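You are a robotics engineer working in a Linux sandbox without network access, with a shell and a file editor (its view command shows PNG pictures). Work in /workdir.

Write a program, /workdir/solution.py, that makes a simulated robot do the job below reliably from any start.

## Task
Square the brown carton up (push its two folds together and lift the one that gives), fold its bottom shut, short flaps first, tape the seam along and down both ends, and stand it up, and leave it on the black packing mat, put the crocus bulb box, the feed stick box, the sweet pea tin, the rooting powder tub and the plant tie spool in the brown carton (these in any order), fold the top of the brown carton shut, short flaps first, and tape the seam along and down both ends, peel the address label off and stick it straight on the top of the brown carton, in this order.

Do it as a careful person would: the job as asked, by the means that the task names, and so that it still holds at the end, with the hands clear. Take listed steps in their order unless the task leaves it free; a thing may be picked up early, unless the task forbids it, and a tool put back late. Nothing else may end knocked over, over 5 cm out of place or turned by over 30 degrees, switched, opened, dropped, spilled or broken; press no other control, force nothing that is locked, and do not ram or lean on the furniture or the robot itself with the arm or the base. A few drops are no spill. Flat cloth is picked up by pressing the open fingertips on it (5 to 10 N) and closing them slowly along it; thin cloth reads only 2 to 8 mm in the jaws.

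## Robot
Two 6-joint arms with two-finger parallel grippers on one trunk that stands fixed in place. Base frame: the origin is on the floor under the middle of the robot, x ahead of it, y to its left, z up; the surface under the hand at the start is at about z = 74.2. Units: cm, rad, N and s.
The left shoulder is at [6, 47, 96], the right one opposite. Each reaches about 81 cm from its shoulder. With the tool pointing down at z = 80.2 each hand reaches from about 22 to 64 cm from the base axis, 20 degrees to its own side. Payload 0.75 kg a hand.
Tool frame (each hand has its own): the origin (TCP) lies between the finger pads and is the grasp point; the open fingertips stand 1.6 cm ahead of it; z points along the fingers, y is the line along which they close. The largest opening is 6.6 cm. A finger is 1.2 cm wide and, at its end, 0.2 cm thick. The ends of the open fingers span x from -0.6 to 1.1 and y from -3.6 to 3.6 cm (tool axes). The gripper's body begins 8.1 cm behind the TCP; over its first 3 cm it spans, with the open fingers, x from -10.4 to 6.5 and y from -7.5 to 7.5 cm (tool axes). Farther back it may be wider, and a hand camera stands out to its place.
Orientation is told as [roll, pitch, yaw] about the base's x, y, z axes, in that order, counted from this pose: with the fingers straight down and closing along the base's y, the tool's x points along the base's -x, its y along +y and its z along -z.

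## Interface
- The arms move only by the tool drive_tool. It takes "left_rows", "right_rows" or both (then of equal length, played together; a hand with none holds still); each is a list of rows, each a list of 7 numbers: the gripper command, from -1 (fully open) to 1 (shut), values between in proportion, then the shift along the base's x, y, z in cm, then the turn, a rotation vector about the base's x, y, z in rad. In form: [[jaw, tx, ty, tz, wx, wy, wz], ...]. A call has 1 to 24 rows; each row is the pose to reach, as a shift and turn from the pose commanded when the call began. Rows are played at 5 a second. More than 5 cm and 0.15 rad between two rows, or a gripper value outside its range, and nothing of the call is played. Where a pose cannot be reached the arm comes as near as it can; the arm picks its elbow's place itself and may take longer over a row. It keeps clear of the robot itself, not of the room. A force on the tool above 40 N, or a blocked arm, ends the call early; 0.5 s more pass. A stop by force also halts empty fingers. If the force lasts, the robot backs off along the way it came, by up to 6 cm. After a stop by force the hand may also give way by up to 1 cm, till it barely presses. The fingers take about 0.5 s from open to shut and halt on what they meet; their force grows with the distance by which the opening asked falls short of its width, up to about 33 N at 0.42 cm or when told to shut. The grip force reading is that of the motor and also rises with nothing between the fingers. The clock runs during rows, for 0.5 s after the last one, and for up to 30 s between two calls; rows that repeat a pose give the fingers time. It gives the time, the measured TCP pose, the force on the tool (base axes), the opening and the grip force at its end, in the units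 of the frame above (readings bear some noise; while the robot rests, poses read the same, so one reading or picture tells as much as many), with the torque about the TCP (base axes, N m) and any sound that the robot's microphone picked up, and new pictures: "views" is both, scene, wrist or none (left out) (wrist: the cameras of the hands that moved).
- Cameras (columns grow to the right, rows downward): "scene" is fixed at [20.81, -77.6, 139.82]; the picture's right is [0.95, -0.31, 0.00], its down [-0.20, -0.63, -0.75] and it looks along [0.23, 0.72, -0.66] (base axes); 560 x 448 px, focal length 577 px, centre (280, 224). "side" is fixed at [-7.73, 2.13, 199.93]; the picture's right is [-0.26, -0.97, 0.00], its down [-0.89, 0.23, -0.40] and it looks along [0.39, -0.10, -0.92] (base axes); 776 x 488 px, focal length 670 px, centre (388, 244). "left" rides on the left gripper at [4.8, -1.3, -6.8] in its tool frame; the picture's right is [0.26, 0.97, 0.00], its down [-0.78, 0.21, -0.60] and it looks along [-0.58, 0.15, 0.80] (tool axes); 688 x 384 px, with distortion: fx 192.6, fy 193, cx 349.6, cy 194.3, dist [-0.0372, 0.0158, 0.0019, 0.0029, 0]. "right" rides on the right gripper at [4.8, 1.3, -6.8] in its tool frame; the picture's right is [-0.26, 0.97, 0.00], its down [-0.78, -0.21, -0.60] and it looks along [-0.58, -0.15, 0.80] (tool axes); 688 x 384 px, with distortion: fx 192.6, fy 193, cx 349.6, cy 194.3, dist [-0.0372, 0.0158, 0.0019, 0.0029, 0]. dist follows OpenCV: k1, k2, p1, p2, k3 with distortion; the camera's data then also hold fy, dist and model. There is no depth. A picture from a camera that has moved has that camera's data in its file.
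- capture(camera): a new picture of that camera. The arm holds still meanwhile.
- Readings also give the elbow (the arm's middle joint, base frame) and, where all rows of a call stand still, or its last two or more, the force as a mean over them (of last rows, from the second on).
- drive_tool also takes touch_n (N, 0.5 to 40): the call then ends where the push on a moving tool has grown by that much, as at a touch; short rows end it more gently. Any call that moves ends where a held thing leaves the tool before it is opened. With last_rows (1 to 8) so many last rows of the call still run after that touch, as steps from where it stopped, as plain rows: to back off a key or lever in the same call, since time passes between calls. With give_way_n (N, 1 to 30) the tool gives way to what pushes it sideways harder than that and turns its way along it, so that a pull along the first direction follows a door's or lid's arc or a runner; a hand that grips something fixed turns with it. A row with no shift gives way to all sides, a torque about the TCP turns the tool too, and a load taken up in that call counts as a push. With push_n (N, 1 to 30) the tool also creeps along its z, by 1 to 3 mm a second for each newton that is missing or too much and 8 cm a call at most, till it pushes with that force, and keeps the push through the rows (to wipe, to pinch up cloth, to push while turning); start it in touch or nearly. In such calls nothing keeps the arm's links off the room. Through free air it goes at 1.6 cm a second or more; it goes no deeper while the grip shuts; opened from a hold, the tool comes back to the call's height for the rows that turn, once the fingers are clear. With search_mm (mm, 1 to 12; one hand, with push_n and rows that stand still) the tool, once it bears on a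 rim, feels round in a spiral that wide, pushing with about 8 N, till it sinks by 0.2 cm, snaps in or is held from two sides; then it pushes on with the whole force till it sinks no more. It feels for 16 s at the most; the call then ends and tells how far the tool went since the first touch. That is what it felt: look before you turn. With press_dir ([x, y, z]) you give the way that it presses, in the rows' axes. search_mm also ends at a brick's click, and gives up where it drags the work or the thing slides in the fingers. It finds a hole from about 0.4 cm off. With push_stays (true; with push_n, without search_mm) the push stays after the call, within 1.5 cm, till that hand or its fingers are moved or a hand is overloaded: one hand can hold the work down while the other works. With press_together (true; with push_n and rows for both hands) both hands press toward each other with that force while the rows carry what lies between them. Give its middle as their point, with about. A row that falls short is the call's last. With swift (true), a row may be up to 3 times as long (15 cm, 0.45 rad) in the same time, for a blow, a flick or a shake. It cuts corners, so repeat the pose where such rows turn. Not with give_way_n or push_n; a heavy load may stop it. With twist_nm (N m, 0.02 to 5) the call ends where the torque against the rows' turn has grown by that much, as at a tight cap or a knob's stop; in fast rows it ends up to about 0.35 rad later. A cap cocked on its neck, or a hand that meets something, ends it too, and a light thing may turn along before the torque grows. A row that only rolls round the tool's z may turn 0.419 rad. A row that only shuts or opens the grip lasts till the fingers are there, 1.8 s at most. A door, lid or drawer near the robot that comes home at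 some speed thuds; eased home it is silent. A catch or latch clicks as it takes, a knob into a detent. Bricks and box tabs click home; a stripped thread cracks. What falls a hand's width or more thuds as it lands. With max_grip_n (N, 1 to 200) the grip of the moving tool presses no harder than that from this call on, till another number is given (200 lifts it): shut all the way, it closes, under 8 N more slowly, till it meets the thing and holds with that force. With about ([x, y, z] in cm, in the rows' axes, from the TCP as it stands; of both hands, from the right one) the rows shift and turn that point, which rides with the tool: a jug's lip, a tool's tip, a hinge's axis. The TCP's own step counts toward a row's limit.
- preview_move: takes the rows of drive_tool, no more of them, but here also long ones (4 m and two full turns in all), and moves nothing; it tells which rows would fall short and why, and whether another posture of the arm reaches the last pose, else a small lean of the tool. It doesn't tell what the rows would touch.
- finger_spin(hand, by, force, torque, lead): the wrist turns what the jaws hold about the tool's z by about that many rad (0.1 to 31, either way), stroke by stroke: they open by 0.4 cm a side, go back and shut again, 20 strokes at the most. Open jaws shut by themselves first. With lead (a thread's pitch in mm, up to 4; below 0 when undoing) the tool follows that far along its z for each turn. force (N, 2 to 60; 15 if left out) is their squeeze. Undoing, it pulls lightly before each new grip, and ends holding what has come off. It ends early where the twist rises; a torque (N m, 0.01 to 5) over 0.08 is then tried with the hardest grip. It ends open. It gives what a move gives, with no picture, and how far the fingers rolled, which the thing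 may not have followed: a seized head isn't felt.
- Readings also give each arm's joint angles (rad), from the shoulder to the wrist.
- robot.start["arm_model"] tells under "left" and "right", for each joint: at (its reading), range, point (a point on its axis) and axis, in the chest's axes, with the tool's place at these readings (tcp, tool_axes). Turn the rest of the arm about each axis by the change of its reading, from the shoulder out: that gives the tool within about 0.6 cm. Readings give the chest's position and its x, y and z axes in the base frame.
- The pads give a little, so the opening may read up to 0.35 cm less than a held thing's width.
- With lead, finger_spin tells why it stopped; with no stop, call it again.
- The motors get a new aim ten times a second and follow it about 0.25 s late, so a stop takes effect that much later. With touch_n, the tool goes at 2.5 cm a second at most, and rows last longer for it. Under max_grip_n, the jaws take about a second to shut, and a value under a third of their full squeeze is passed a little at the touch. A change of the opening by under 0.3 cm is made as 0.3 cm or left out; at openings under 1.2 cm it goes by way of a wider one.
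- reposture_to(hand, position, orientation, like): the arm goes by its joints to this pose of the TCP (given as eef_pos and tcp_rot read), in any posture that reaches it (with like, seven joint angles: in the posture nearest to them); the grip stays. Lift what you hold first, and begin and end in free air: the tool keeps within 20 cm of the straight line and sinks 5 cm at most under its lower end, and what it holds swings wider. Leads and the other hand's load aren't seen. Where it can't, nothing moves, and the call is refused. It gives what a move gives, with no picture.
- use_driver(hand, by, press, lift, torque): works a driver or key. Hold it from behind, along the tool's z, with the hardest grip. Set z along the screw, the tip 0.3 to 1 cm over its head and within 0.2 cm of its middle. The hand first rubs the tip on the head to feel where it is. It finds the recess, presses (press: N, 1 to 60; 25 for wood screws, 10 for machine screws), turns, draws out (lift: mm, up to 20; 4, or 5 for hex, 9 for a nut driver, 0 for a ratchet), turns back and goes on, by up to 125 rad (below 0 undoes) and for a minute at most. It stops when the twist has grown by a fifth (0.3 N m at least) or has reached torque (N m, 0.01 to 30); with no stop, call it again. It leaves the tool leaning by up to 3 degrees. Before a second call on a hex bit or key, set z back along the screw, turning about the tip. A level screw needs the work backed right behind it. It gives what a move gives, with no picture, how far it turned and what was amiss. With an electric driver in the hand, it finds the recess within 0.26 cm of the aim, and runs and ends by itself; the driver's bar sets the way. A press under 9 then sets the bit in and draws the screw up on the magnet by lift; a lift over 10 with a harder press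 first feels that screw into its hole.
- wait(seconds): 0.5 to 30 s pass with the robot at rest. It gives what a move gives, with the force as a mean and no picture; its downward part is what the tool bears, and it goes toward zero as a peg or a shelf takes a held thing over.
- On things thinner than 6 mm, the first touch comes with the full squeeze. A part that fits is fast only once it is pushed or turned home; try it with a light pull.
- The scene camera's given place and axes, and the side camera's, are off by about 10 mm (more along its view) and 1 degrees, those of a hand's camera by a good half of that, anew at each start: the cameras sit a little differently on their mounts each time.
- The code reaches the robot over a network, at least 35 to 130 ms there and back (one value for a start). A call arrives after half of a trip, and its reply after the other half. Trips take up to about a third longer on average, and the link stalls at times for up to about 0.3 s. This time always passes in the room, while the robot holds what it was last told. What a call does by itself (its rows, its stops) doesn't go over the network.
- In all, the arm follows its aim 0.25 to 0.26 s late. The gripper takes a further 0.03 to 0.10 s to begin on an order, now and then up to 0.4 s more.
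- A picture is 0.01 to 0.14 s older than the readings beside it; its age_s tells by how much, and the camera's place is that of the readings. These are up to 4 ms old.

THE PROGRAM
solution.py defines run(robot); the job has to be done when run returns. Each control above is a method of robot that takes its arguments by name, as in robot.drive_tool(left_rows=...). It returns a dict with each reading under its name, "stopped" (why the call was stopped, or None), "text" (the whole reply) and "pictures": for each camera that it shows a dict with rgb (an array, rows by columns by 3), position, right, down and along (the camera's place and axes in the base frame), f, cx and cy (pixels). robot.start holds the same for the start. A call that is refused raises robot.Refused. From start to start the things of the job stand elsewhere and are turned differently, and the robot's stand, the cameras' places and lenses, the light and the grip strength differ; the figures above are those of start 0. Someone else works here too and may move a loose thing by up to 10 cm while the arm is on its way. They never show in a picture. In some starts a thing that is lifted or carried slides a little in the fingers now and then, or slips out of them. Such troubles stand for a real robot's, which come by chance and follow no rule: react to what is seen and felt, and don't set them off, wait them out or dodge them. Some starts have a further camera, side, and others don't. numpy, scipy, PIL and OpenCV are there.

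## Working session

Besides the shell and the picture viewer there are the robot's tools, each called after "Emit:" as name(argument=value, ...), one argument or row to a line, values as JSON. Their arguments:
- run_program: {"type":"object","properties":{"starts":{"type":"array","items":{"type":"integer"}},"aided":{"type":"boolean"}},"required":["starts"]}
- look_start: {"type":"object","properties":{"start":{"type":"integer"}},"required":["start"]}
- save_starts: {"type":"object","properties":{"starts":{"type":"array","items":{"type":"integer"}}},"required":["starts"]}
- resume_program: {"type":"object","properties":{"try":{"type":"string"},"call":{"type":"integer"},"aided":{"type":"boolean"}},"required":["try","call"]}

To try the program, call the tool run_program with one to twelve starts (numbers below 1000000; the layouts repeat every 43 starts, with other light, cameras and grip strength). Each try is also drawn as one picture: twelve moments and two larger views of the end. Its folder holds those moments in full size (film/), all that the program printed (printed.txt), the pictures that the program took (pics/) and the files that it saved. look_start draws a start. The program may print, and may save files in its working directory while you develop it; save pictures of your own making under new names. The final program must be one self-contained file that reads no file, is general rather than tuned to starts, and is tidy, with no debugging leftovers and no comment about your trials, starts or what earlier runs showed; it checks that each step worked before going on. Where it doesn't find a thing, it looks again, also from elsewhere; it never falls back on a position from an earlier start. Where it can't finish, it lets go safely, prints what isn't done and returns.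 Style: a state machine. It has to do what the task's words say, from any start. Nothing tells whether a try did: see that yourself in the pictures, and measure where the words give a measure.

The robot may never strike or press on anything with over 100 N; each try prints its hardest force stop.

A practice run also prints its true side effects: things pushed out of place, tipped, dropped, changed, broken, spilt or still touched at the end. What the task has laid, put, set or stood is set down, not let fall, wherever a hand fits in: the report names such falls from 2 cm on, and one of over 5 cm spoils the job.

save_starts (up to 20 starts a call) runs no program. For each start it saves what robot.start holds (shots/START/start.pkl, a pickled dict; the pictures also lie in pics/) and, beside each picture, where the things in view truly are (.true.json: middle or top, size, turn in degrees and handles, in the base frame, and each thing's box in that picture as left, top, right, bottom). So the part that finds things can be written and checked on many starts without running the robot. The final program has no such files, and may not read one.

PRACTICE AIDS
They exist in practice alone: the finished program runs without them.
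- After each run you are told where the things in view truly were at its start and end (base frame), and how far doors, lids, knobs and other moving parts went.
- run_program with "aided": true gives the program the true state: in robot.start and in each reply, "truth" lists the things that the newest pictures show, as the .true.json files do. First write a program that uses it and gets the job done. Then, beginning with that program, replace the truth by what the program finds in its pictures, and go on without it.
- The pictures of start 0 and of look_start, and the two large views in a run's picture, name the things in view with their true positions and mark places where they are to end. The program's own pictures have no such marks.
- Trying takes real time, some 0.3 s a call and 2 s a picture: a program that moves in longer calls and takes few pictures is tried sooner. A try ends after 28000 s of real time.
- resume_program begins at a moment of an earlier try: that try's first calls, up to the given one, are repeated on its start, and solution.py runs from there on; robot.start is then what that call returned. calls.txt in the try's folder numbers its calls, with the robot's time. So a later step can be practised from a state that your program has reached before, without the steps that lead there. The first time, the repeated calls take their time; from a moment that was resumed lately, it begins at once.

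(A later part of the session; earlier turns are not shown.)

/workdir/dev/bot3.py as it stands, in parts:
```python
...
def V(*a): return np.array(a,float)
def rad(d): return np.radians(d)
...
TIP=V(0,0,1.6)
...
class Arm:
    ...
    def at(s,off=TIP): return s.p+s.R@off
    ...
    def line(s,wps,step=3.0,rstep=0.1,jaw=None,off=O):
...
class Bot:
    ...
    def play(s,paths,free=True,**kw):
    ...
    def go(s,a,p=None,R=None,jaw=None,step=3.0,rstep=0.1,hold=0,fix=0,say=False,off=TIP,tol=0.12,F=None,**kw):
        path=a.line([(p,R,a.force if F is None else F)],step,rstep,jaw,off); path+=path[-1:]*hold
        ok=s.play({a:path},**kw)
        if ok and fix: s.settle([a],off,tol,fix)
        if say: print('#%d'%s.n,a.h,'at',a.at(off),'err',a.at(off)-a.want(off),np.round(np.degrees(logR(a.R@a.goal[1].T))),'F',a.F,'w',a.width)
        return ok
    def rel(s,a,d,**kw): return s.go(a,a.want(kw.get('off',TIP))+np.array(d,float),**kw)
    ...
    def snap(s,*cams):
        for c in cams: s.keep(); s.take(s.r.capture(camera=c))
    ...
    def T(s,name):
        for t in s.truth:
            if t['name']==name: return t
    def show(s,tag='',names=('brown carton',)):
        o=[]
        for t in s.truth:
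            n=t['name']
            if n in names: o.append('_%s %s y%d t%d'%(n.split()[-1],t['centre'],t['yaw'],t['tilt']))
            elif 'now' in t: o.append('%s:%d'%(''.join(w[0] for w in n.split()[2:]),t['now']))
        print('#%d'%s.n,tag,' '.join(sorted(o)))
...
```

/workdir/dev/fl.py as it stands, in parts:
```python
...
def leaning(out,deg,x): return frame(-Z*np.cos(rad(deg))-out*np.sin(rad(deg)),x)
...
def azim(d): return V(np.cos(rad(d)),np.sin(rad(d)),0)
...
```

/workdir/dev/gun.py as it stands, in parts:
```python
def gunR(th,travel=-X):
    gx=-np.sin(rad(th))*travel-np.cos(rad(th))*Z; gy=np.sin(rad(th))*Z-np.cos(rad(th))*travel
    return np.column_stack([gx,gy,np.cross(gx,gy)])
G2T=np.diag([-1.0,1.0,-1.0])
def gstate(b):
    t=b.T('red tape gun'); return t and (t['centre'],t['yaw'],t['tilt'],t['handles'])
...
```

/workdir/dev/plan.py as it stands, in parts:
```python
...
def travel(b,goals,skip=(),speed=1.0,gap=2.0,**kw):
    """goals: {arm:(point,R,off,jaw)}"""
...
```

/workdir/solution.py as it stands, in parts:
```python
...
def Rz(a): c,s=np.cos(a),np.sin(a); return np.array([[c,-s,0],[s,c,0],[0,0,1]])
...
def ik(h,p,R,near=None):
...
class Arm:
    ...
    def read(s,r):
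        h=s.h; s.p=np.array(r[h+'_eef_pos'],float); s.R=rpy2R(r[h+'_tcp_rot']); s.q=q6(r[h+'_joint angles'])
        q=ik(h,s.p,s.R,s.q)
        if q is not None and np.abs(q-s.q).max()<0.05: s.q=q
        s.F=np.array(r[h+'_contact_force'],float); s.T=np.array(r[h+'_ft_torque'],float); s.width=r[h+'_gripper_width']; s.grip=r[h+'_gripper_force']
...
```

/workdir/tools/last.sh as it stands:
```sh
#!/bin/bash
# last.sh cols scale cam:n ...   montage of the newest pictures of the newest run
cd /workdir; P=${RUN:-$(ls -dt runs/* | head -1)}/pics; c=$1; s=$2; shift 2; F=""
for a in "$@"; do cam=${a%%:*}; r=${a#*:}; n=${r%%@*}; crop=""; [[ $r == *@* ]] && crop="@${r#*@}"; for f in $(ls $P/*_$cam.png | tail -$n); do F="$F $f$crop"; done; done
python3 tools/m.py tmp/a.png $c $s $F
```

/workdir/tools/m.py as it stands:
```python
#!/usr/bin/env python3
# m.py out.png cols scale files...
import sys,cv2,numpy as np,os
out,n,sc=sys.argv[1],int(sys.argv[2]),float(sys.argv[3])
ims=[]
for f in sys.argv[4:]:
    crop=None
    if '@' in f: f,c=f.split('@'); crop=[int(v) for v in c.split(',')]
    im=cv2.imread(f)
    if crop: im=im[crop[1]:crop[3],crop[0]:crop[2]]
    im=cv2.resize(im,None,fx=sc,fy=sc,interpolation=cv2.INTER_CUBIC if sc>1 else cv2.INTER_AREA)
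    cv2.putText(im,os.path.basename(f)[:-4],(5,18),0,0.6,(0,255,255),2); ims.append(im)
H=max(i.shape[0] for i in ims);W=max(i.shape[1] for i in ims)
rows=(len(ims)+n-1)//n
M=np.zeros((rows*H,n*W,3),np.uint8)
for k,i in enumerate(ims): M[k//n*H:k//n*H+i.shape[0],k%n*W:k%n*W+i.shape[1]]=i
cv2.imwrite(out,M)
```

View /workdir/tmp/a.png

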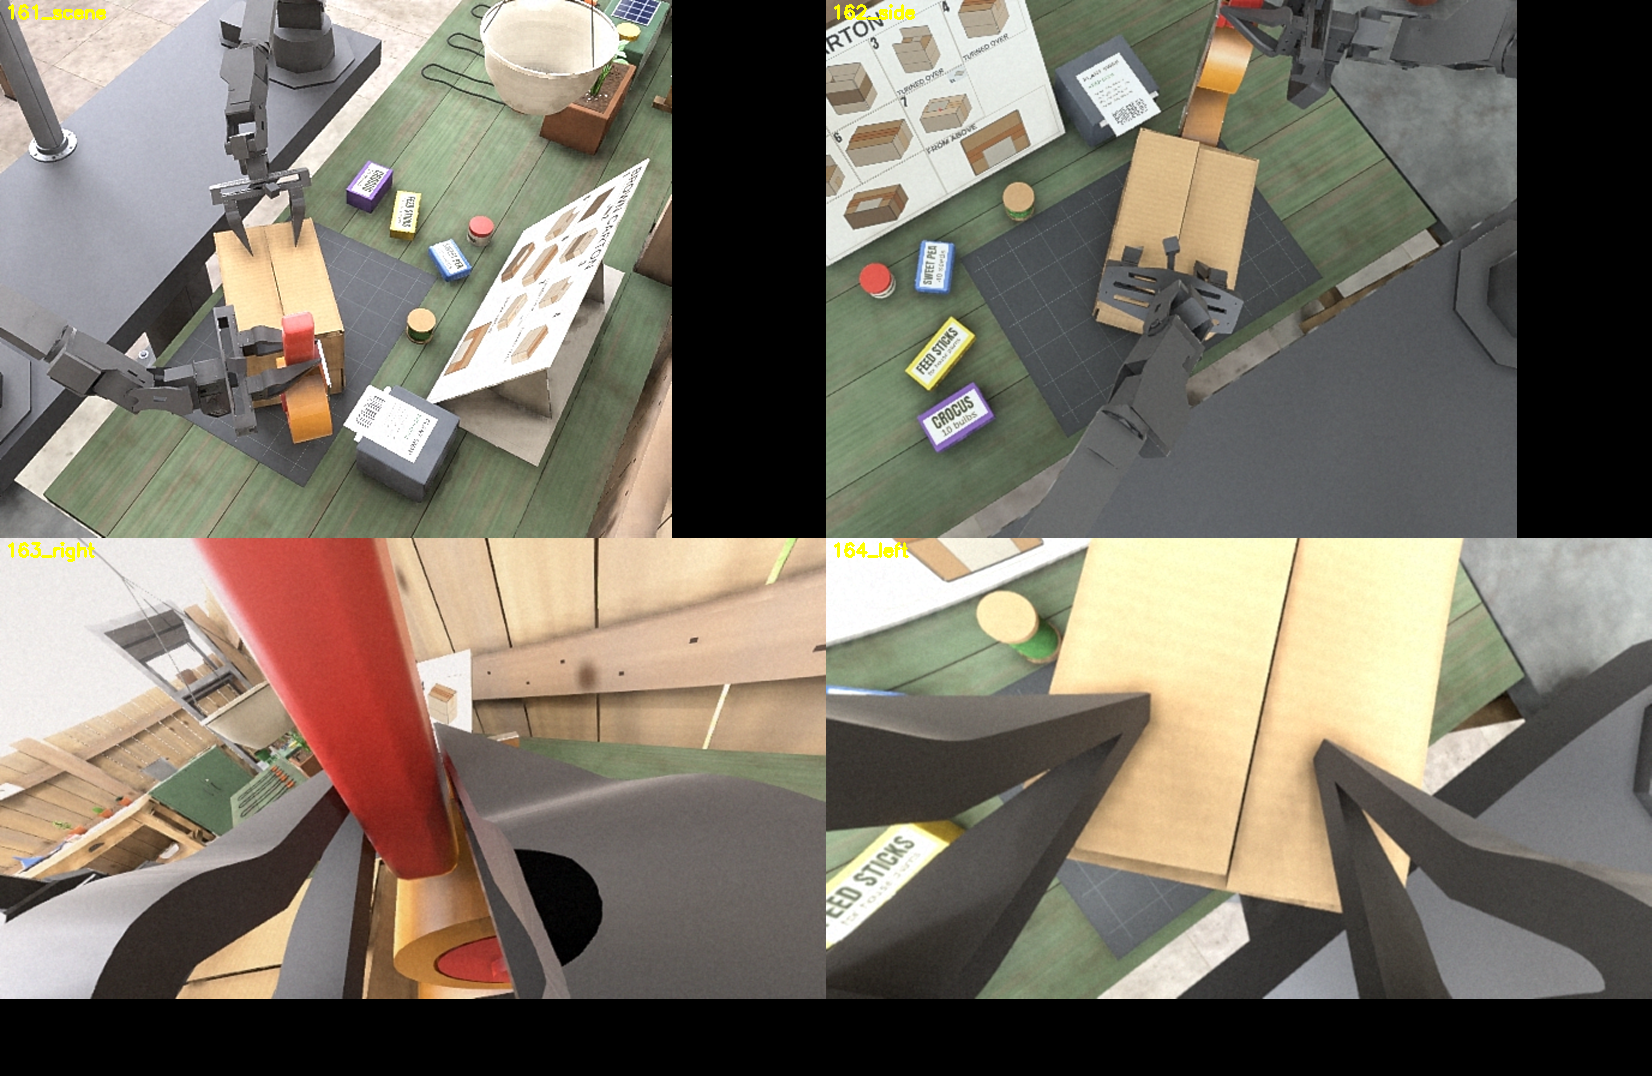

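```bash
cd /workdir; cat > dev/e33.py <<'E'
def main(b):
    L,R=b.L,b.R; c,e,n=b.mem['c']; off=b.mem['off']
    def W(s,z,th,fe=0,fz=0): return c+s*e+z*Z,gunR(th,-e)@G2T,fe*e+fz*Z
    def run(wps,*cams,step=1.0):
        b.play({R:R.line(wps,step,0.08,off=off)},free=False); b.snap(*cams); d=R.at(off)-c
        print(b.n,'s,n,z',V(d@e,d@n,d[2]),'F',R.F,R.T,'w',R.width,gstate(b)); b.show()
    run([W(13.5,-5,-10),W(12.55,-5,-10),W(12.55,-5,-10,-4)],'scene')
    run([W(12.55,0.35,-10,-4)],'scene','side')
    run([W(11.35+1.2*np.cos(rad(a)),0.35+1.2*np.sin(rad(a)),-10+a/9,-4*np.cos(rad(a)),-7*np.sin(rad(a))) for a in (30,60,90)]+[W(8,1.55,0,0,-8)],'scene')
    run([W(3,1.55,0,0,-8)],'scene','side','left')
E
./mk -r 054 131 dev/sq.py dev/fl.py dev/gun.py dev/e33.py; python3 tools/dry.py
```

```text
ok t=8
```

Emit:
resume_program(
  try="054_start21",
  call=131,
  aided=true,
)

```text
start 21: the program ran to its end; ended at 207 s after 11 calls; force stops 0; side effects: sw carton back bottom is still touched; sw carton front bottom is still touched; sw gun is still touched; picture: runs/055_start21/film.png
truly, at the start (base frame, cm): brown carton middle [38.5, 0.5, 74.4], turned -90.0 degrees; black packing mat top [38.5, -7.0, 74.2], turned 90.0 degrees; crocus bulb box middle [33.4, 27.2, 76.0], turned -89.0 degrees; brown carton inside top [34.0, 0.5, 82.0], turned -90.0 degrees; feed stick box middle [42.5, 24.8, 75.2], turned -70.0 degrees; sweet pea tin middle [54.4, 19.2, 75.1], turned -37.0 degrees; rooting powder tub middle [56.6, 27.4, 76.0], turned -85.0 degrees; plant tie spool middle [56.5, 3.4, 76.0], turned 29.0 degrees; address label middle [61.5, -17.0, 81.5], turned -90.0 degrees; hanging planter middle [57.0, 41.0, 121.1], turned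 90.0 degrees; brown carton front bottom flap middle [29.6, 0.5, 74.4], turned to 0.0 degrees (shut 90.0, open 0.0); brown carton back bottom flap middle [29.6, -14.5, 75.3], turned to 0.0 degrees (shut 90.0, open 0.0); brown carton left wall middle [38.5, 4.0, 75.0], turned to 2.0 degrees (shut 90.0, open 0.0); brown carton left bottom flap middle [30.0, 4.0, 75.0], turned to 0.0 degrees (shut 90.0, open 0.0); brown carton back wall middle [38.5, -14.5, 75.3], turned to 178.0 degrees (shut 90.0, open 0.0); brown carton left top flap middle [47.0, 4.0, 75.0], turned to 0.0 degrees (shut 90.0, open 0.0)
truly, at the end (base frame, cm): brown carton middle [43.4, -4.8, 86.8], turned 134.0 degrees; crocus bulb box middle [33.4, 27.2, 76.0], turned -89.0 degrees; brown carton inside top [37.9, -10.1, 91.3], turned 134.0 degrees; feed stick box middle [42.5, 24.8, 75.2], turned -70.0 degrees; sweet pea tin middle [54.4, 19.2, 75.1], turned -37.0 degrees; rooting powder tub middle [56.6, 27.4, 76.0], turned -85.0 degrees; plant tie spool middle [56.5, 3.4, 76.0], turned 29.0 degrees; address label middle [61.5, -17.0, 81.5], turned -90.0 degrees; brown carton right bottom flap middle [32.4, -4.7, 91.5], turned to 90.2 degrees (shut 90.0, open 0.0); brown carton front bottom flap middle [40.6, -7.5, 92.0], turned to 87.9 degrees (shut 90.0, open 0.0); red tape gun middle [45.8, -18.6, 105.8], turned -50.0 degrees; brown carton back bottom flap middle [34.6, -12.4, 91.9], turned to 90.3 degrees (shut 90.0, open 0.0); brown carton right wall middle [29.8, -1.9, 86.8], turned to 87.5 degrees (shut 90.0, open 0.0); brown carton back wall middle [31.9, -15.0, 86.8], turned to 92.5 degrees (shut 90.0, open 0.0); brown carton left bottom flap middle [42.9, -15.1, 91.5], turned to 90.2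 degrees (shut 90.0, open 0.0); brown carton right top flap middle [29.9, -1.9, 78.3], turned to -0.0 degrees (shut 90.0, open 0.0)
truly, parts that move: brown carton front bottom flap turns from 90 (shut) to 0 (open) degrees: 0 at the start, 0 to 87.9 on the way, 87.9 at the end; brown carton back bottom flap turns from 90 (shut) to 0 (open) degrees: 0 at the start, 0 to 90.3 on the way, 90.3 at the end; brown carton left wall turns from 90 (shut) to 0 (open) degrees: 2 at the start, 2 to 2 on the way, 2 at the end; brown carton left bottom flap turns from 90 (shut) to 0 (open) degrees: 0 at the start, 0 to 90.2 on the way, 90.2 at the end; brown carton back wall turns from 90 (shut) to 0 (open) degrees: 178 at the start, 92.5 to 178 on the way, 92.5 at the end; brown carton left top flap turns from 90 (shut) to 0 (open) degrees: 0 at the start, 0 to 0 on the way, 0 at the end; brown carton right bottom flap turns from 90 (shut) to 0 (open) degrees: 90.2 at the start, 90.2 to 90.2 on the way, 90.2 at the end; brown carton right wall turns from 90 (shut) to 0 (open) degrees: 87.4 at the start, 87.4 to 87.5 on the way, 87.5 at the end
133 s,n,z [12.93 -0.05 -4.74] F [11.7 -2.2 -6.8] [-0.59 -0.7   0.06] w 2.2 ([51.5, -24.4, 99.5], 132.0, 90, [[51.4, -24.4, 109.0]])
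#133  _carton [43.4, -4.8, 86.8] y134 t90 bbf:90 bw:92 fbf:87 lbf:90 rbf:90 rtf:0 rw:87
  ++ 134 {'heard': 'rip'}
136 s,n,z [12.51  0.12  0.25] F [  2.7  -4.2 -10.1] [-0.45 -0.62 -0.01] w 2.22 ([51.5, -24.1, 104.5], 132.0, 90, [[51.3, -24.0, 114.0]])
#136  _carton [43.4, -4.8, 86.8] y134 t90 bbf:90 bw:92 fbf:87 lbf:90 rbf:90 rtf:0 rw:87
138 s,n,z [10.74 -0.77 -0.37] F [11.3 -1.1 -5. ] [-0.46 -0.63  0.05] w 2.36 ([48.0, -21.0, 105.5], -54.0, 89, [[45.9, -18.5, 114.5]])
#138  _carton [43.4, -4.8, 86.8] y134 t90 bbf:90 bw:92 fbf:87 lbf:90 rbf:90 rtf:0 rw:87
142 s,n,z [ 6.86 -0.8  -0.57] F [12.3 -2.8 -4.7] [-0.9  -0.9   0.18] w 2.74 ([45.8, -18.6, 105.8], -50.0, 89, [[42.5, -14.7, 113.8]])
#142  _carton [43.4, -4.8, 86.8] y134 t90 bbf:90 bw:92 fbf:87 lbf:90 rbf:90 rtf:0 rw:87
```

```bash
cd /workdir; tools/last.sh 3 2.2 scene:4@130,170,350,400 side:2@400,0,620,230
```

```text
(no output)
```

View /workdir/tmp/a.png

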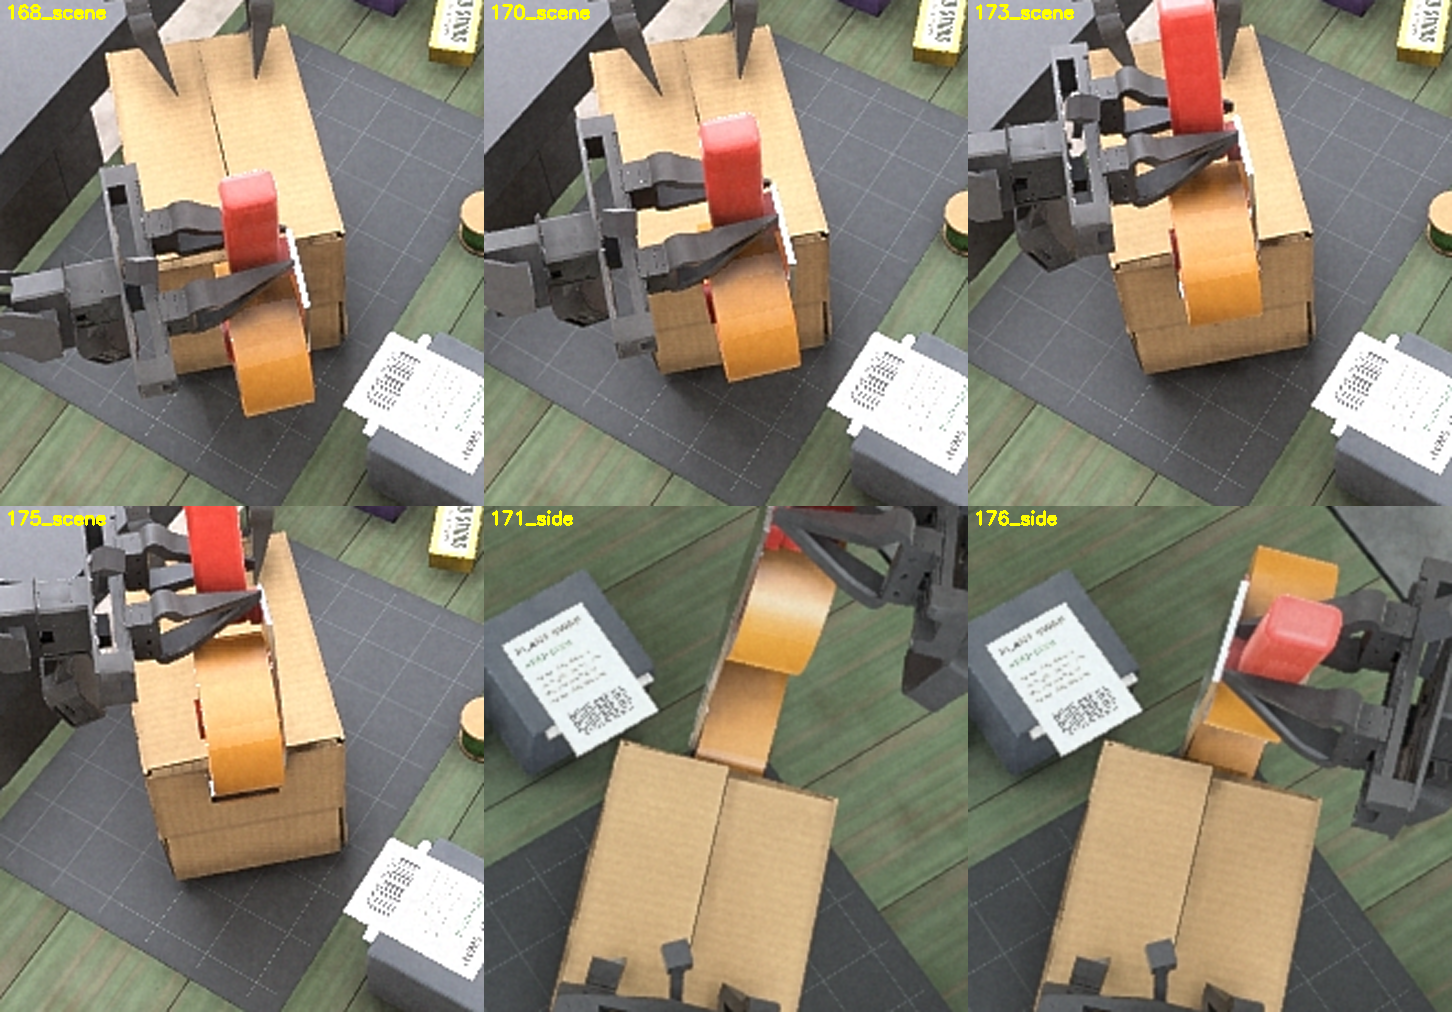

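```bash
cd /workdir; cat > dev/e34.py <<'E'
def main(b):
    L,R=b.L,b.R; c,e,n=b.mem['c']; off=b.mem['off']
    def W(s,z,th,fe=0,fz=0): return c+s*e+z*Z,gunR(th,-e)@G2T,fe*e+fz*Z
    def run(wps,*cams,step=1.0):
        b.play({R:R.line(wps,step,0.08,off=off)},free=False); b.snap(*cams); d=R.at(off)-c
        g=gstate(b); tr=''
        if g:
            v=V(*g[3][0])-g[0]; th=np.degrees(np.arctan2(-v@e,v[2]))-10.2; p=g[0]+gunR(th,-e)@V(14.15,-5.05,0)-c; tr=V(p@e,p@n,p[2],th)
        print(b.n,'s,n,z',V(d@e,d@n,d[2]),'true',tr,'F',R.F,R.T,'w',R.width)
    run([W(12.55,1.5,-10,-3),W(11.8,2.6,-10,-3,2)],'scene')
    run([W(10,2.4,-10,-3,0),W(9,2.0,-10,-3,-6)],'scene')
    run([W(3,2.0,-10,-3,-6)],'scene','side','left'); b.show()
E
./mk -r 055 136 dev/sq.py dev/fl.py dev/gun.py dev/e34.py; python3 tools/dry.py
```

```text
ok t=5
```

Emit:
resume_program(
  try="055_start21",
  call=136,
  aided=true,
)

```text
start 21: the program ran to its end; ended at 207 s after 8 calls; force stops 0; side effects: sw carton back bottom is still touched; sw gun is still touched; picture: runs/056_start21/film.png
truly, at the start (base frame, cm): brown carton middle [38.5, 0.5, 74.4], turned -90.0 degrees; black packing mat top [38.5, -7.0, 74.2], turned 90.0 degrees; crocus bulb box middle [33.4, 27.2, 76.0], turned -89.0 degrees; brown carton inside top [34.0, 0.5, 82.0], turned -90.0 degrees; feed stick box middle [42.5, 24.8, 75.2], turned -70.0 degrees; sweet pea tin middle [54.4, 19.2, 75.1], turned -37.0 degrees; rooting powder tub middle [56.6, 27.4, 76.0], turned -85.0 degrees; plant tie spool middle [56.5, 3.4, 76.0], turned 29.0 degrees; address label middle [61.5, -17.0, 81.5], turned -90.0 degrees; hanging planter middle [57.0, 41.0, 121.1], turned 90.0 degrees;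 brown carton front bottom flap middle [29.6, 0.5, 74.4], turned to 0.0 degrees (shut 90.0, open 0.0); brown carton back bottom flap middle [29.6, -14.5, 75.3], turned to 0.0 degrees (shut 90.0, open 0.0); brown carton left wall middle [38.5, 4.0, 75.0], turned to 2.0 degrees (shut 90.0, open 0.0); brown carton left bottom flap middle [30.0, 4.0, 75.0], turned to 0.0 degrees (shut 90.0, open 0.0); brown carton back wall middle [38.5, -14.5, 75.3], turned to 178.0 degrees (shut 90.0, open 0.0); brown carton left top flap middle [47.0, 4.0, 75.0], turned to 0.0 degrees (shut 90.0, open 0.0)
truly, at the end (base frame, cm): brown carton middle [43.4, -4.8, 86.8], turned 134.0 degrees; crocus bulb box middle [33.4, 27.2, 76.0], turned -89.0 degrees; brown carton inside top [37.9, -10.2, 91.3], turned 134.0 degrees; feed stick box middle [42.5, 24.8, 75.2], turned -70.0 degrees; sweet pea tin middle [54.4, 19.2, 75.1], turned -37.0 degrees; rooting powder tub middle [56.6, 27.4, 76.0], turned -85.0 degrees; plant tie spool middle [56.5, 3.4, 76.0], turned 29.0 degrees; address label middle [61.5, -17.0, 81.5], turned -90.0 degrees; brown carton right bottom flap middle [32.4, -4.8, 91.5], turned to 90.2 degrees (shut 90.0, open 0.0); red tape gun middle [44.1, -16.2, 106.0], turned 132.0 degrees; brown carton front bottom flap middle [40.6, -7.5, 91.9], turned to 90.1 degrees (shut 90.0, open 0.0); brown carton back bottom flap middle [34.6, -12.4, 91.9], turned to 90.4 degrees (shut 90.0, open 0.0); brown carton right wall middle [29.8, -1.9, 86.8], turned to 87.5 degrees (shut 90.0, open 0.0); brown carton back wall middle [31.9, -15.1, 86.8], turned to 92.5 degrees (shut 90.0, open 0.0); brown carton left bottom flap middle [42.9, -15.1, 91.5], turned to 90.3 degrees (shut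 90.0, open 0.0); brown carton right top flap middle [29.9, -1.9, 78.3], turned to -0.0 degrees (shut 90.0, open 0.0)
truly, parts that move: brown carton front bottom flap turns from 90 (shut) to 0 (open) degrees: 0 at the start, 0 to 90.1 on the way, 90.1 at the end; brown carton back bottom flap turns from 90 (shut) to 0 (open) degrees: 0 at the start, 0 to 90.4 on the way, 90.4 at the end; brown carton left wall turns from 90 (shut) to 0 (open) degrees: 2 at the start, 2 to 2 on the way, 2 at the end; brown carton left bottom flap turns from 90 (shut) to 0 (open) degrees: 0 at the start, 0 to 90.3 on the way, 90.3 at the end; brown carton back wall turns from 90 (shut) to 0 (open) degrees: 178 at the start, 92.5 to 178 on the way, 92.5 at the end; brown carton left top flap turns from 90 (shut) to 0 (open) degrees: 0 at the start, 0 to 0 on the way, 0 at the end; brown carton right bottom flap turns from 90 (shut) to 0 (open) degrees: 90.2 at the start, 90.2 to 90.2 on the way, 90.2 at the end; brown carton right wall turns from 90 (shut) to 0 (open) degrees: 87.5 at the start, 87.5 to 87.5 on the way, 87.5 at the end
138 s,n,z [10.04  0.4   3.04] true [  9.44   0.55   2.52 -12.79] F [  0.4   0.2 -10.2] [ 0.03 -0.16  0.06] w 2.17
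  ++ 139 {'heard': 'rip'}
140 s,n,z [8.08 0.11 1.84] true [  7.3    0.3    1.4  -11.92] F [ 6.4  1.5 -0.4] [0.34 0.14 0.02] w 2.17
  ++ 141 {'heard': 'rip'}
144 s,n,z [ 2.05 -0.03  1.77] true [  1.06   0.26   1.46 -12.34] F [6.3 2.9 0. ] [0.32 0.22 0.02] w 2.17
#144  _carton [43.4, -4.8, 86.8] y134 t90 bbf:90 bw:92 fbf:90 lbf:90 rbf:90 rtf:0 rw:87
```

```bash
cd /workdir; tools/last.sh 3 2.2 scene:3@130,170,350,400 side:1@400,60,620,290 left:1@230,0,450,230
```

```text
(no output)
```

View /workdir/tmp/a.png

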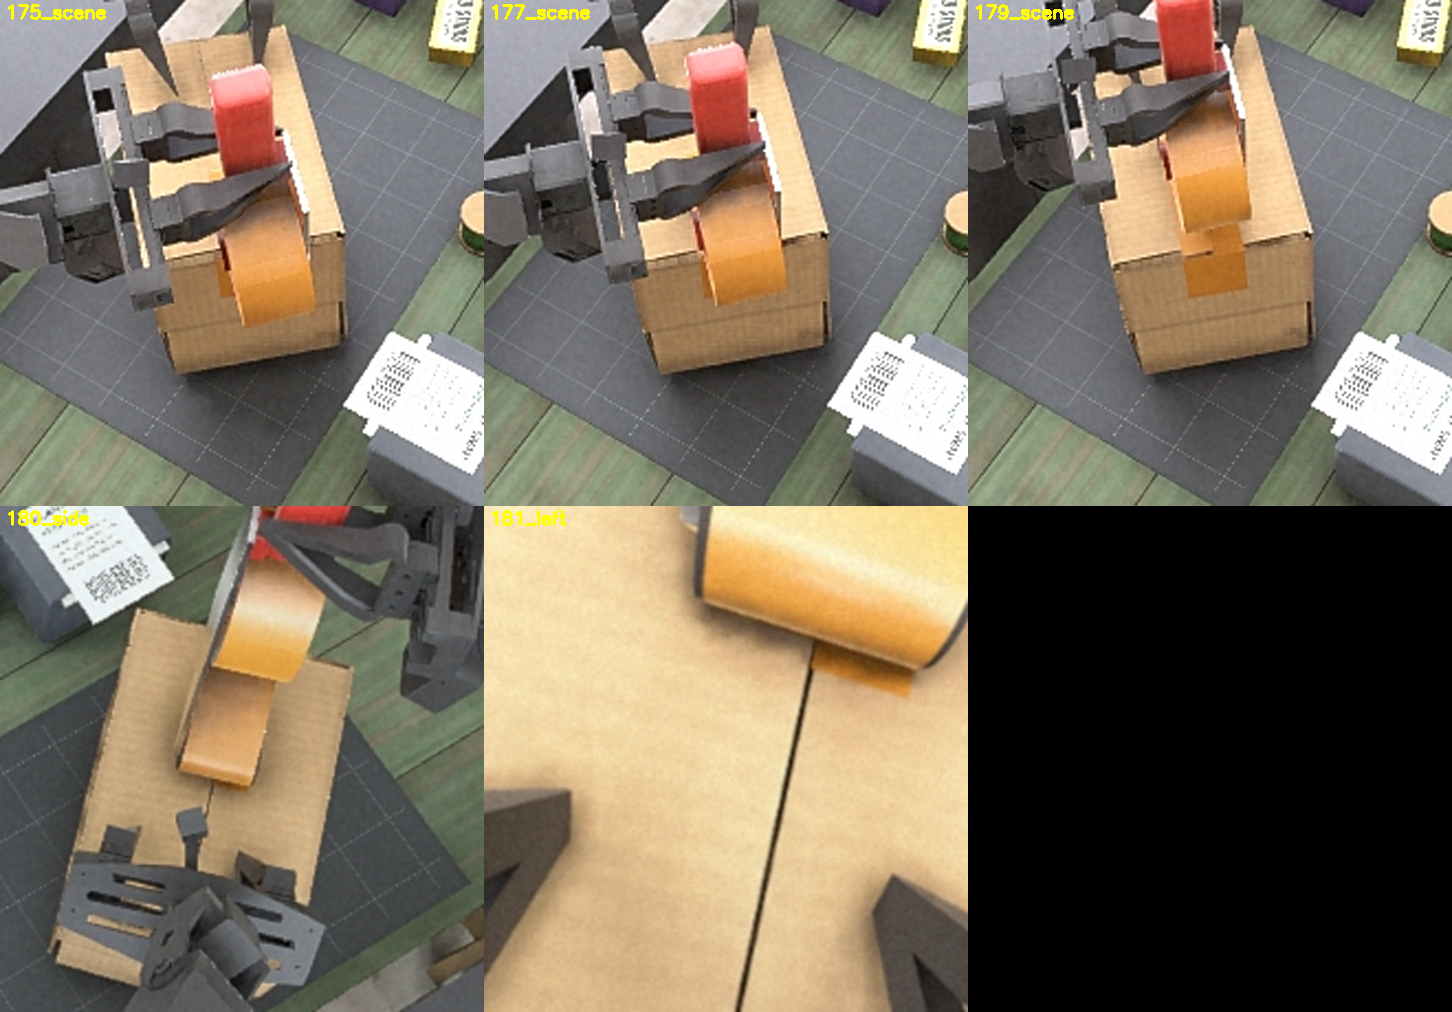

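```bash
cd /workdir; cat > dev/tp.py <<'E'
def gunner(b):
    L,R=b.L,b.R; c,e,n=b.mem['c']; off=b.mem['off']
    def W(s,z,th,fe=0,fz=0): return c+s*e+z*Z,gunR(th,-e)@G2T,fe*e+fz*Z
    def run(wps,*cams,step=1.0,free=False):
        b.play({R:R.line(wps,step,0.08,off=off)},free=free); b.snap(*cams); d=R.at(off)-c
        g=gstate(b); tr=''
        if g:
            v=V(*g[3][0])-g[0]; th=np.degrees(np.arctan2(-v@e,v[2]))-10.2; p=g[0]+gunR(th,-e)@V(14.15,-5.05,0)-c; tr=V(p@e,p@n,p[2],th)
        t=b.T('brown carton inside'); k=t and V(*t['centre'])-c
        print(b.n,'s,n,z',V(d@e,d@n,d[2]),'true',tr,'F',R.F,'w',R.width,'carton',t and (V(k@e,k@n),t['yaw']))
    return W,run
E
cat > dev/e35.py <<'E'
def main(b):
    L,R=b.L,b.R; c,e,n=b.mem['c']; off=b.mem['off']; W,run=gunner(b)
    b.go(L,F=O,free=False); b.rel(L,3*Z-e); b.snap('left'); b.show()
    Rt=leaning(azim(80),45,Z); p=c+1*e+4*n+0.55*Z
    travel(b,{L:(p+azim(80)*10+10*Z,Rt,TIP,1)},skip=('carton',))
    run([W(-3,1.9,10,0,-6),W(-9,1.8,45,0,-6)],'scene','left'); b.show()
    b.go(L,p+1.5*Z); b.go(L,p,F=-12*Z,free=False)
    run([W(-11.35,1.8,55,0,-4),W(-12.6,1.3,60,0,-2),W(-12.8,0,65,2,0),W(-12.55,-1,65,3,0)],'scene')
    run([W(-12.55,-5.5,65,3,0)],'scene','side')
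    for th in (50,40,32,24): run([W(-12.55-max(0,(36-th)*0.05),-5.5,th,3,0)],'scene')
    run([W(-14,-5.5,24),W(-19,-4,24)],'scene','side',free=True); b.show()
E
./mk -r 056 144 dev/sq.py dev/fl.py dev/gun.py dev/tp.py dev/e35.py; python3 tools/dry.py
```

```text
Traceback Unreachable right [ 42.36 -13.5  111.95] [ 0.73 -0.09  2.17  3.06  0.5   0.14] [('main', 431), ('run', 419), ('play', 140), ('plan', 102)]
 t=13
```

```bash
cd /workdir; cat > tools/ld.py <<'E'
import sys,pickle,glob,importlib.util,numpy as np
spec=importlib.util.spec_from_file_location('sol','/workdir/solution.py'); S=importlib.util.module_from_spec(spec); spec.loader.exec_module(S)
globals().update({k:v for k,v in S.__dict__.items() if not k.startswith('__')})
E
cat > tmp/g1.py <<'E'
exec(open('/workdir/tools/ld.py').read())
import json
off=V(-18.6,-3.36,-0.9)
for cx,cy,zz,yaw in ((37.5,-11.5,91.8,-45),(42,-6,84.5,-45),(37.5,-11.5,84.5,-35)):
    c=V(cx,cy,zz); e=Rz(rad(yaw))@X; q=V(0,0,2,-1,-0.6,-2.3); print(c,yaw)
    for s,z,th in ((15,-5,-10),(12.5,2.5,-10),(8,2,0),(3,2,15),(-3,2,30),(-9,2,45),(-12.5,1,60),(-12.5,-5,60),(-12.5,-5,30)):
        R=gunR(th,-e)@G2T; q=ik('right',c+s*e+z*Z-R@off,R,q); print('  ',s,z,th,q)
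rows=[]
for st in range(40):
    T={}
    for f in glob.glob('/workdir/shots/%d/pics/*.true.json'%st):
        d=json.load(open(f)); d=d if isinstance(d,list) else d.get('things',d)
        for t in d: T[t['name']]=t
    if not T: continue
    m=T.get('black packing mat'); g=T.get('red tape gun'); l=T.get('address label')
    f=lambda t:t and (t.get('centre') or t.get('top'))[:2]+[t['yaw']]
    print(st,f(m),f(g),f(l))
E
python3 tmp/g1.py
```

```text
[ 37.5 -11.5  91.8] -45
   15 -5 -10 [ 0.2   0.19  2.11 -0.79 -0.89 -2.41]
   12.5 2.5 -10 [ 0.27  0.    2.05 -0.89 -0.69 -2.21]
   8 2 0 [ 0.49 -0.1   2.15 -0.57 -0.56 -2.64]
   3 2 15 [ 0.83 -0.14  2.19  0.11 -0.48 -3.5 ]
   -3 2 30 [ 1.19 -0.04  2.12  0.72 -0.64 -4.28]
   -9 2 45 [ 1.46  0.15  1.96  1.   -0.84 -4.73]
   -12.5 1 60 [ 1.6   0.36  1.8   1.08 -0.96 -5.01]
   -12.5 -5 60 [ 1.6   0.49  1.84  0.99 -1.05 -4.84]
   -12.5 -5 30 [ 1.44  0.23  2.04  0.87 -0.92 -4.29]
[42.  -6.  84.5] -45
   15 -5 -10 [ 0.31  0.5   1.91 -0.6  -0.93 -2.58]
   12.5 2.5 -10 [ 0.37  0.3   1.91 -0.63 -0.75 -2.48]
   8 2 0 [ 0.57  0.23  2.01 -0.34 -0.7  -2.88]
   3 2 15 [ 0.84  0.21  2.04  0.09 -0.68 -3.48]
   -3 2 30 [ 1.14  0.29  1.96  0.53 -0.75 -4.07]
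   -9 2 45 [ 1.37  0.46  1.77  0.82 -0.85 -4.55]
   -12.5 1 60 [ 1.5   0.66  1.58  0.95 -0.93 -4.89]
   -12.5 -5 60 [ 1.5   0.79  1.57  0.88 -1.01 -4.77]
   -12.5 -5 30 [ 1.35  0.55  1.81  0.73 -0.93 -4.16]
[ 37.5 -11.5  84.5] -35
   15 -5 -10 [ 0.19  0.48  1.94 -0.91 -1.08 -2.42]
   12.5 2.5 -10 [ 0.24  0.27  1.97 -0.95 -0.94 -2.27]
   8 2 0 [ 0.42  0.14  2.15 -0.74 -0.87 -2.61]
   3 2 15 [ 0.72  0.03  2.29 -0.34 -0.78 -3.15]
   -3 2 30 [ 1.1   0.05  2.32  0.19 -0.8  -3.8 ]
   -9 2 45 [ 1.43  0.19  2.22  0.6  -0.93 -4.31]
   -12.5 1 60 [ 1.61  0.39  2.09  0.77 -1.06 -4.63]
   -12.5 -5 60 [ 1.61  0.57  2.08  0.72 -1.18 -4.51]
   -12.5 -5 30 [ 1.41  0.32  2.26  0.52 -1.07 -3.93]
0 [38.5, -22.0, 90.0] None [61.5, -32.0, -90.0]
1 [43.5, -12.0, 90.0] None [66.5, -22.0, -90.0]
2 [43.5, -17.0, 90.0] None [68.2, -29.1, -79.0]
3 [38.5, -7.0, 90.0] None [65.8, -18.9, -101.0]
4 [38.5, -17.0, 90.0] None [57.7, -27.8, -86.0]
5 [38.5, -12.0, 90.0] None [59.4, -24.1, -99.0]
6 [38.5, -22.0, 90.0] None [61.5, -32.0, -90.0]
7 [43.5, -17.0, 90.0] None [66.2, -27.8, -89.0]
8 [43.5, -7.0, 90.0] None [66.5, -17.0, -90.0]
9 [43.5, -7.0, 90.0] None [66.5, -17.0, -90.0]
10 [38.5, -17.0, 90.0] None [61.5, -27.0, -90.0]
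11 [38.5, -7.0, 90.0] None [64.1, -21.3, -87.0]
12 [43.5, -17.0, 90.0] None [63.0, -27.5, -90.0]
13 [43.5, -2.0, 90.0] None [69.8, -16.1, -82.0]
14 [43.5, -17.0, 90.0] None [66.5, -27.0, -90.0]
15 [43.5, -12.0, 90.0] None [64.8, -23.1, -106.0]
16 [43.5, -7.0, 90.0] None [63.8, -18.9, -101.0]
17 [43.5, -22.0, 90.0] None [66.5, -32.0, -90.0]
18 [43.5, -17.0, 90.0] None [69.7, -31.1, -91.0]
19 [38.5, -22.0, 90.0] None [61.5, -32.0, -90.0]
20 [43.5, -17.0, 90.0] None [67.1, -27.2, -87.0]
21 [38.5, -7.0, 90.0] None [61.5, -17.0, -90.0]
22 [43.5, -22.0, 90.0] None [68.7, -32.5, -97.0]
23 [38.5, -12.0, 90.0] None [65.5, -24.3, -94.0]
24 [38.5, -12.0, 90.0] None [61.6, -22.2, -86.0]
26 [38.5, -7.0, 90.0] None [61.5, -18.9, -90.0]
27 [43.5, -17.0, 90.0] None [64.9, -27.9, -102.0]
28 [43.5, -17.0, 90.0] None [66.5, -27.0, -90.0]
29 [38.5, -12.0, 90.0] None [61.5, -22.0, -90.0]
30 [43.5, -7.0, 90.0] None [69.5, -22.5, -81.0]
31 [43.5, -7.0, 90.0] None [66.5, -17.0, -90.0]
32 [43.5, -12.0, 90.0] None [66.5, -22.0, -90.0]
33 [38.5, -7.0, 90.0] None [58.1, -17.0, -96.0]
34 [38.5, -12.0, 90.0] None [61.5, -22.0, -90.0]
35 [38.5, -17.0, 90.0] None [61.5, -27.0, -90.0]
36 [43.5, -12.0, 90.0] None [65.3, -24.3, -79.0]
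37 [38.5, -12.0, 90.0] None [58.3, -24.0, -90.0]
38 [38.5, -7.0, 90.0] None [61.5, -17.0, -90.0]
39 [38.5, -12.0, 90.0] None [61.5, -22.0, -90.0]
```

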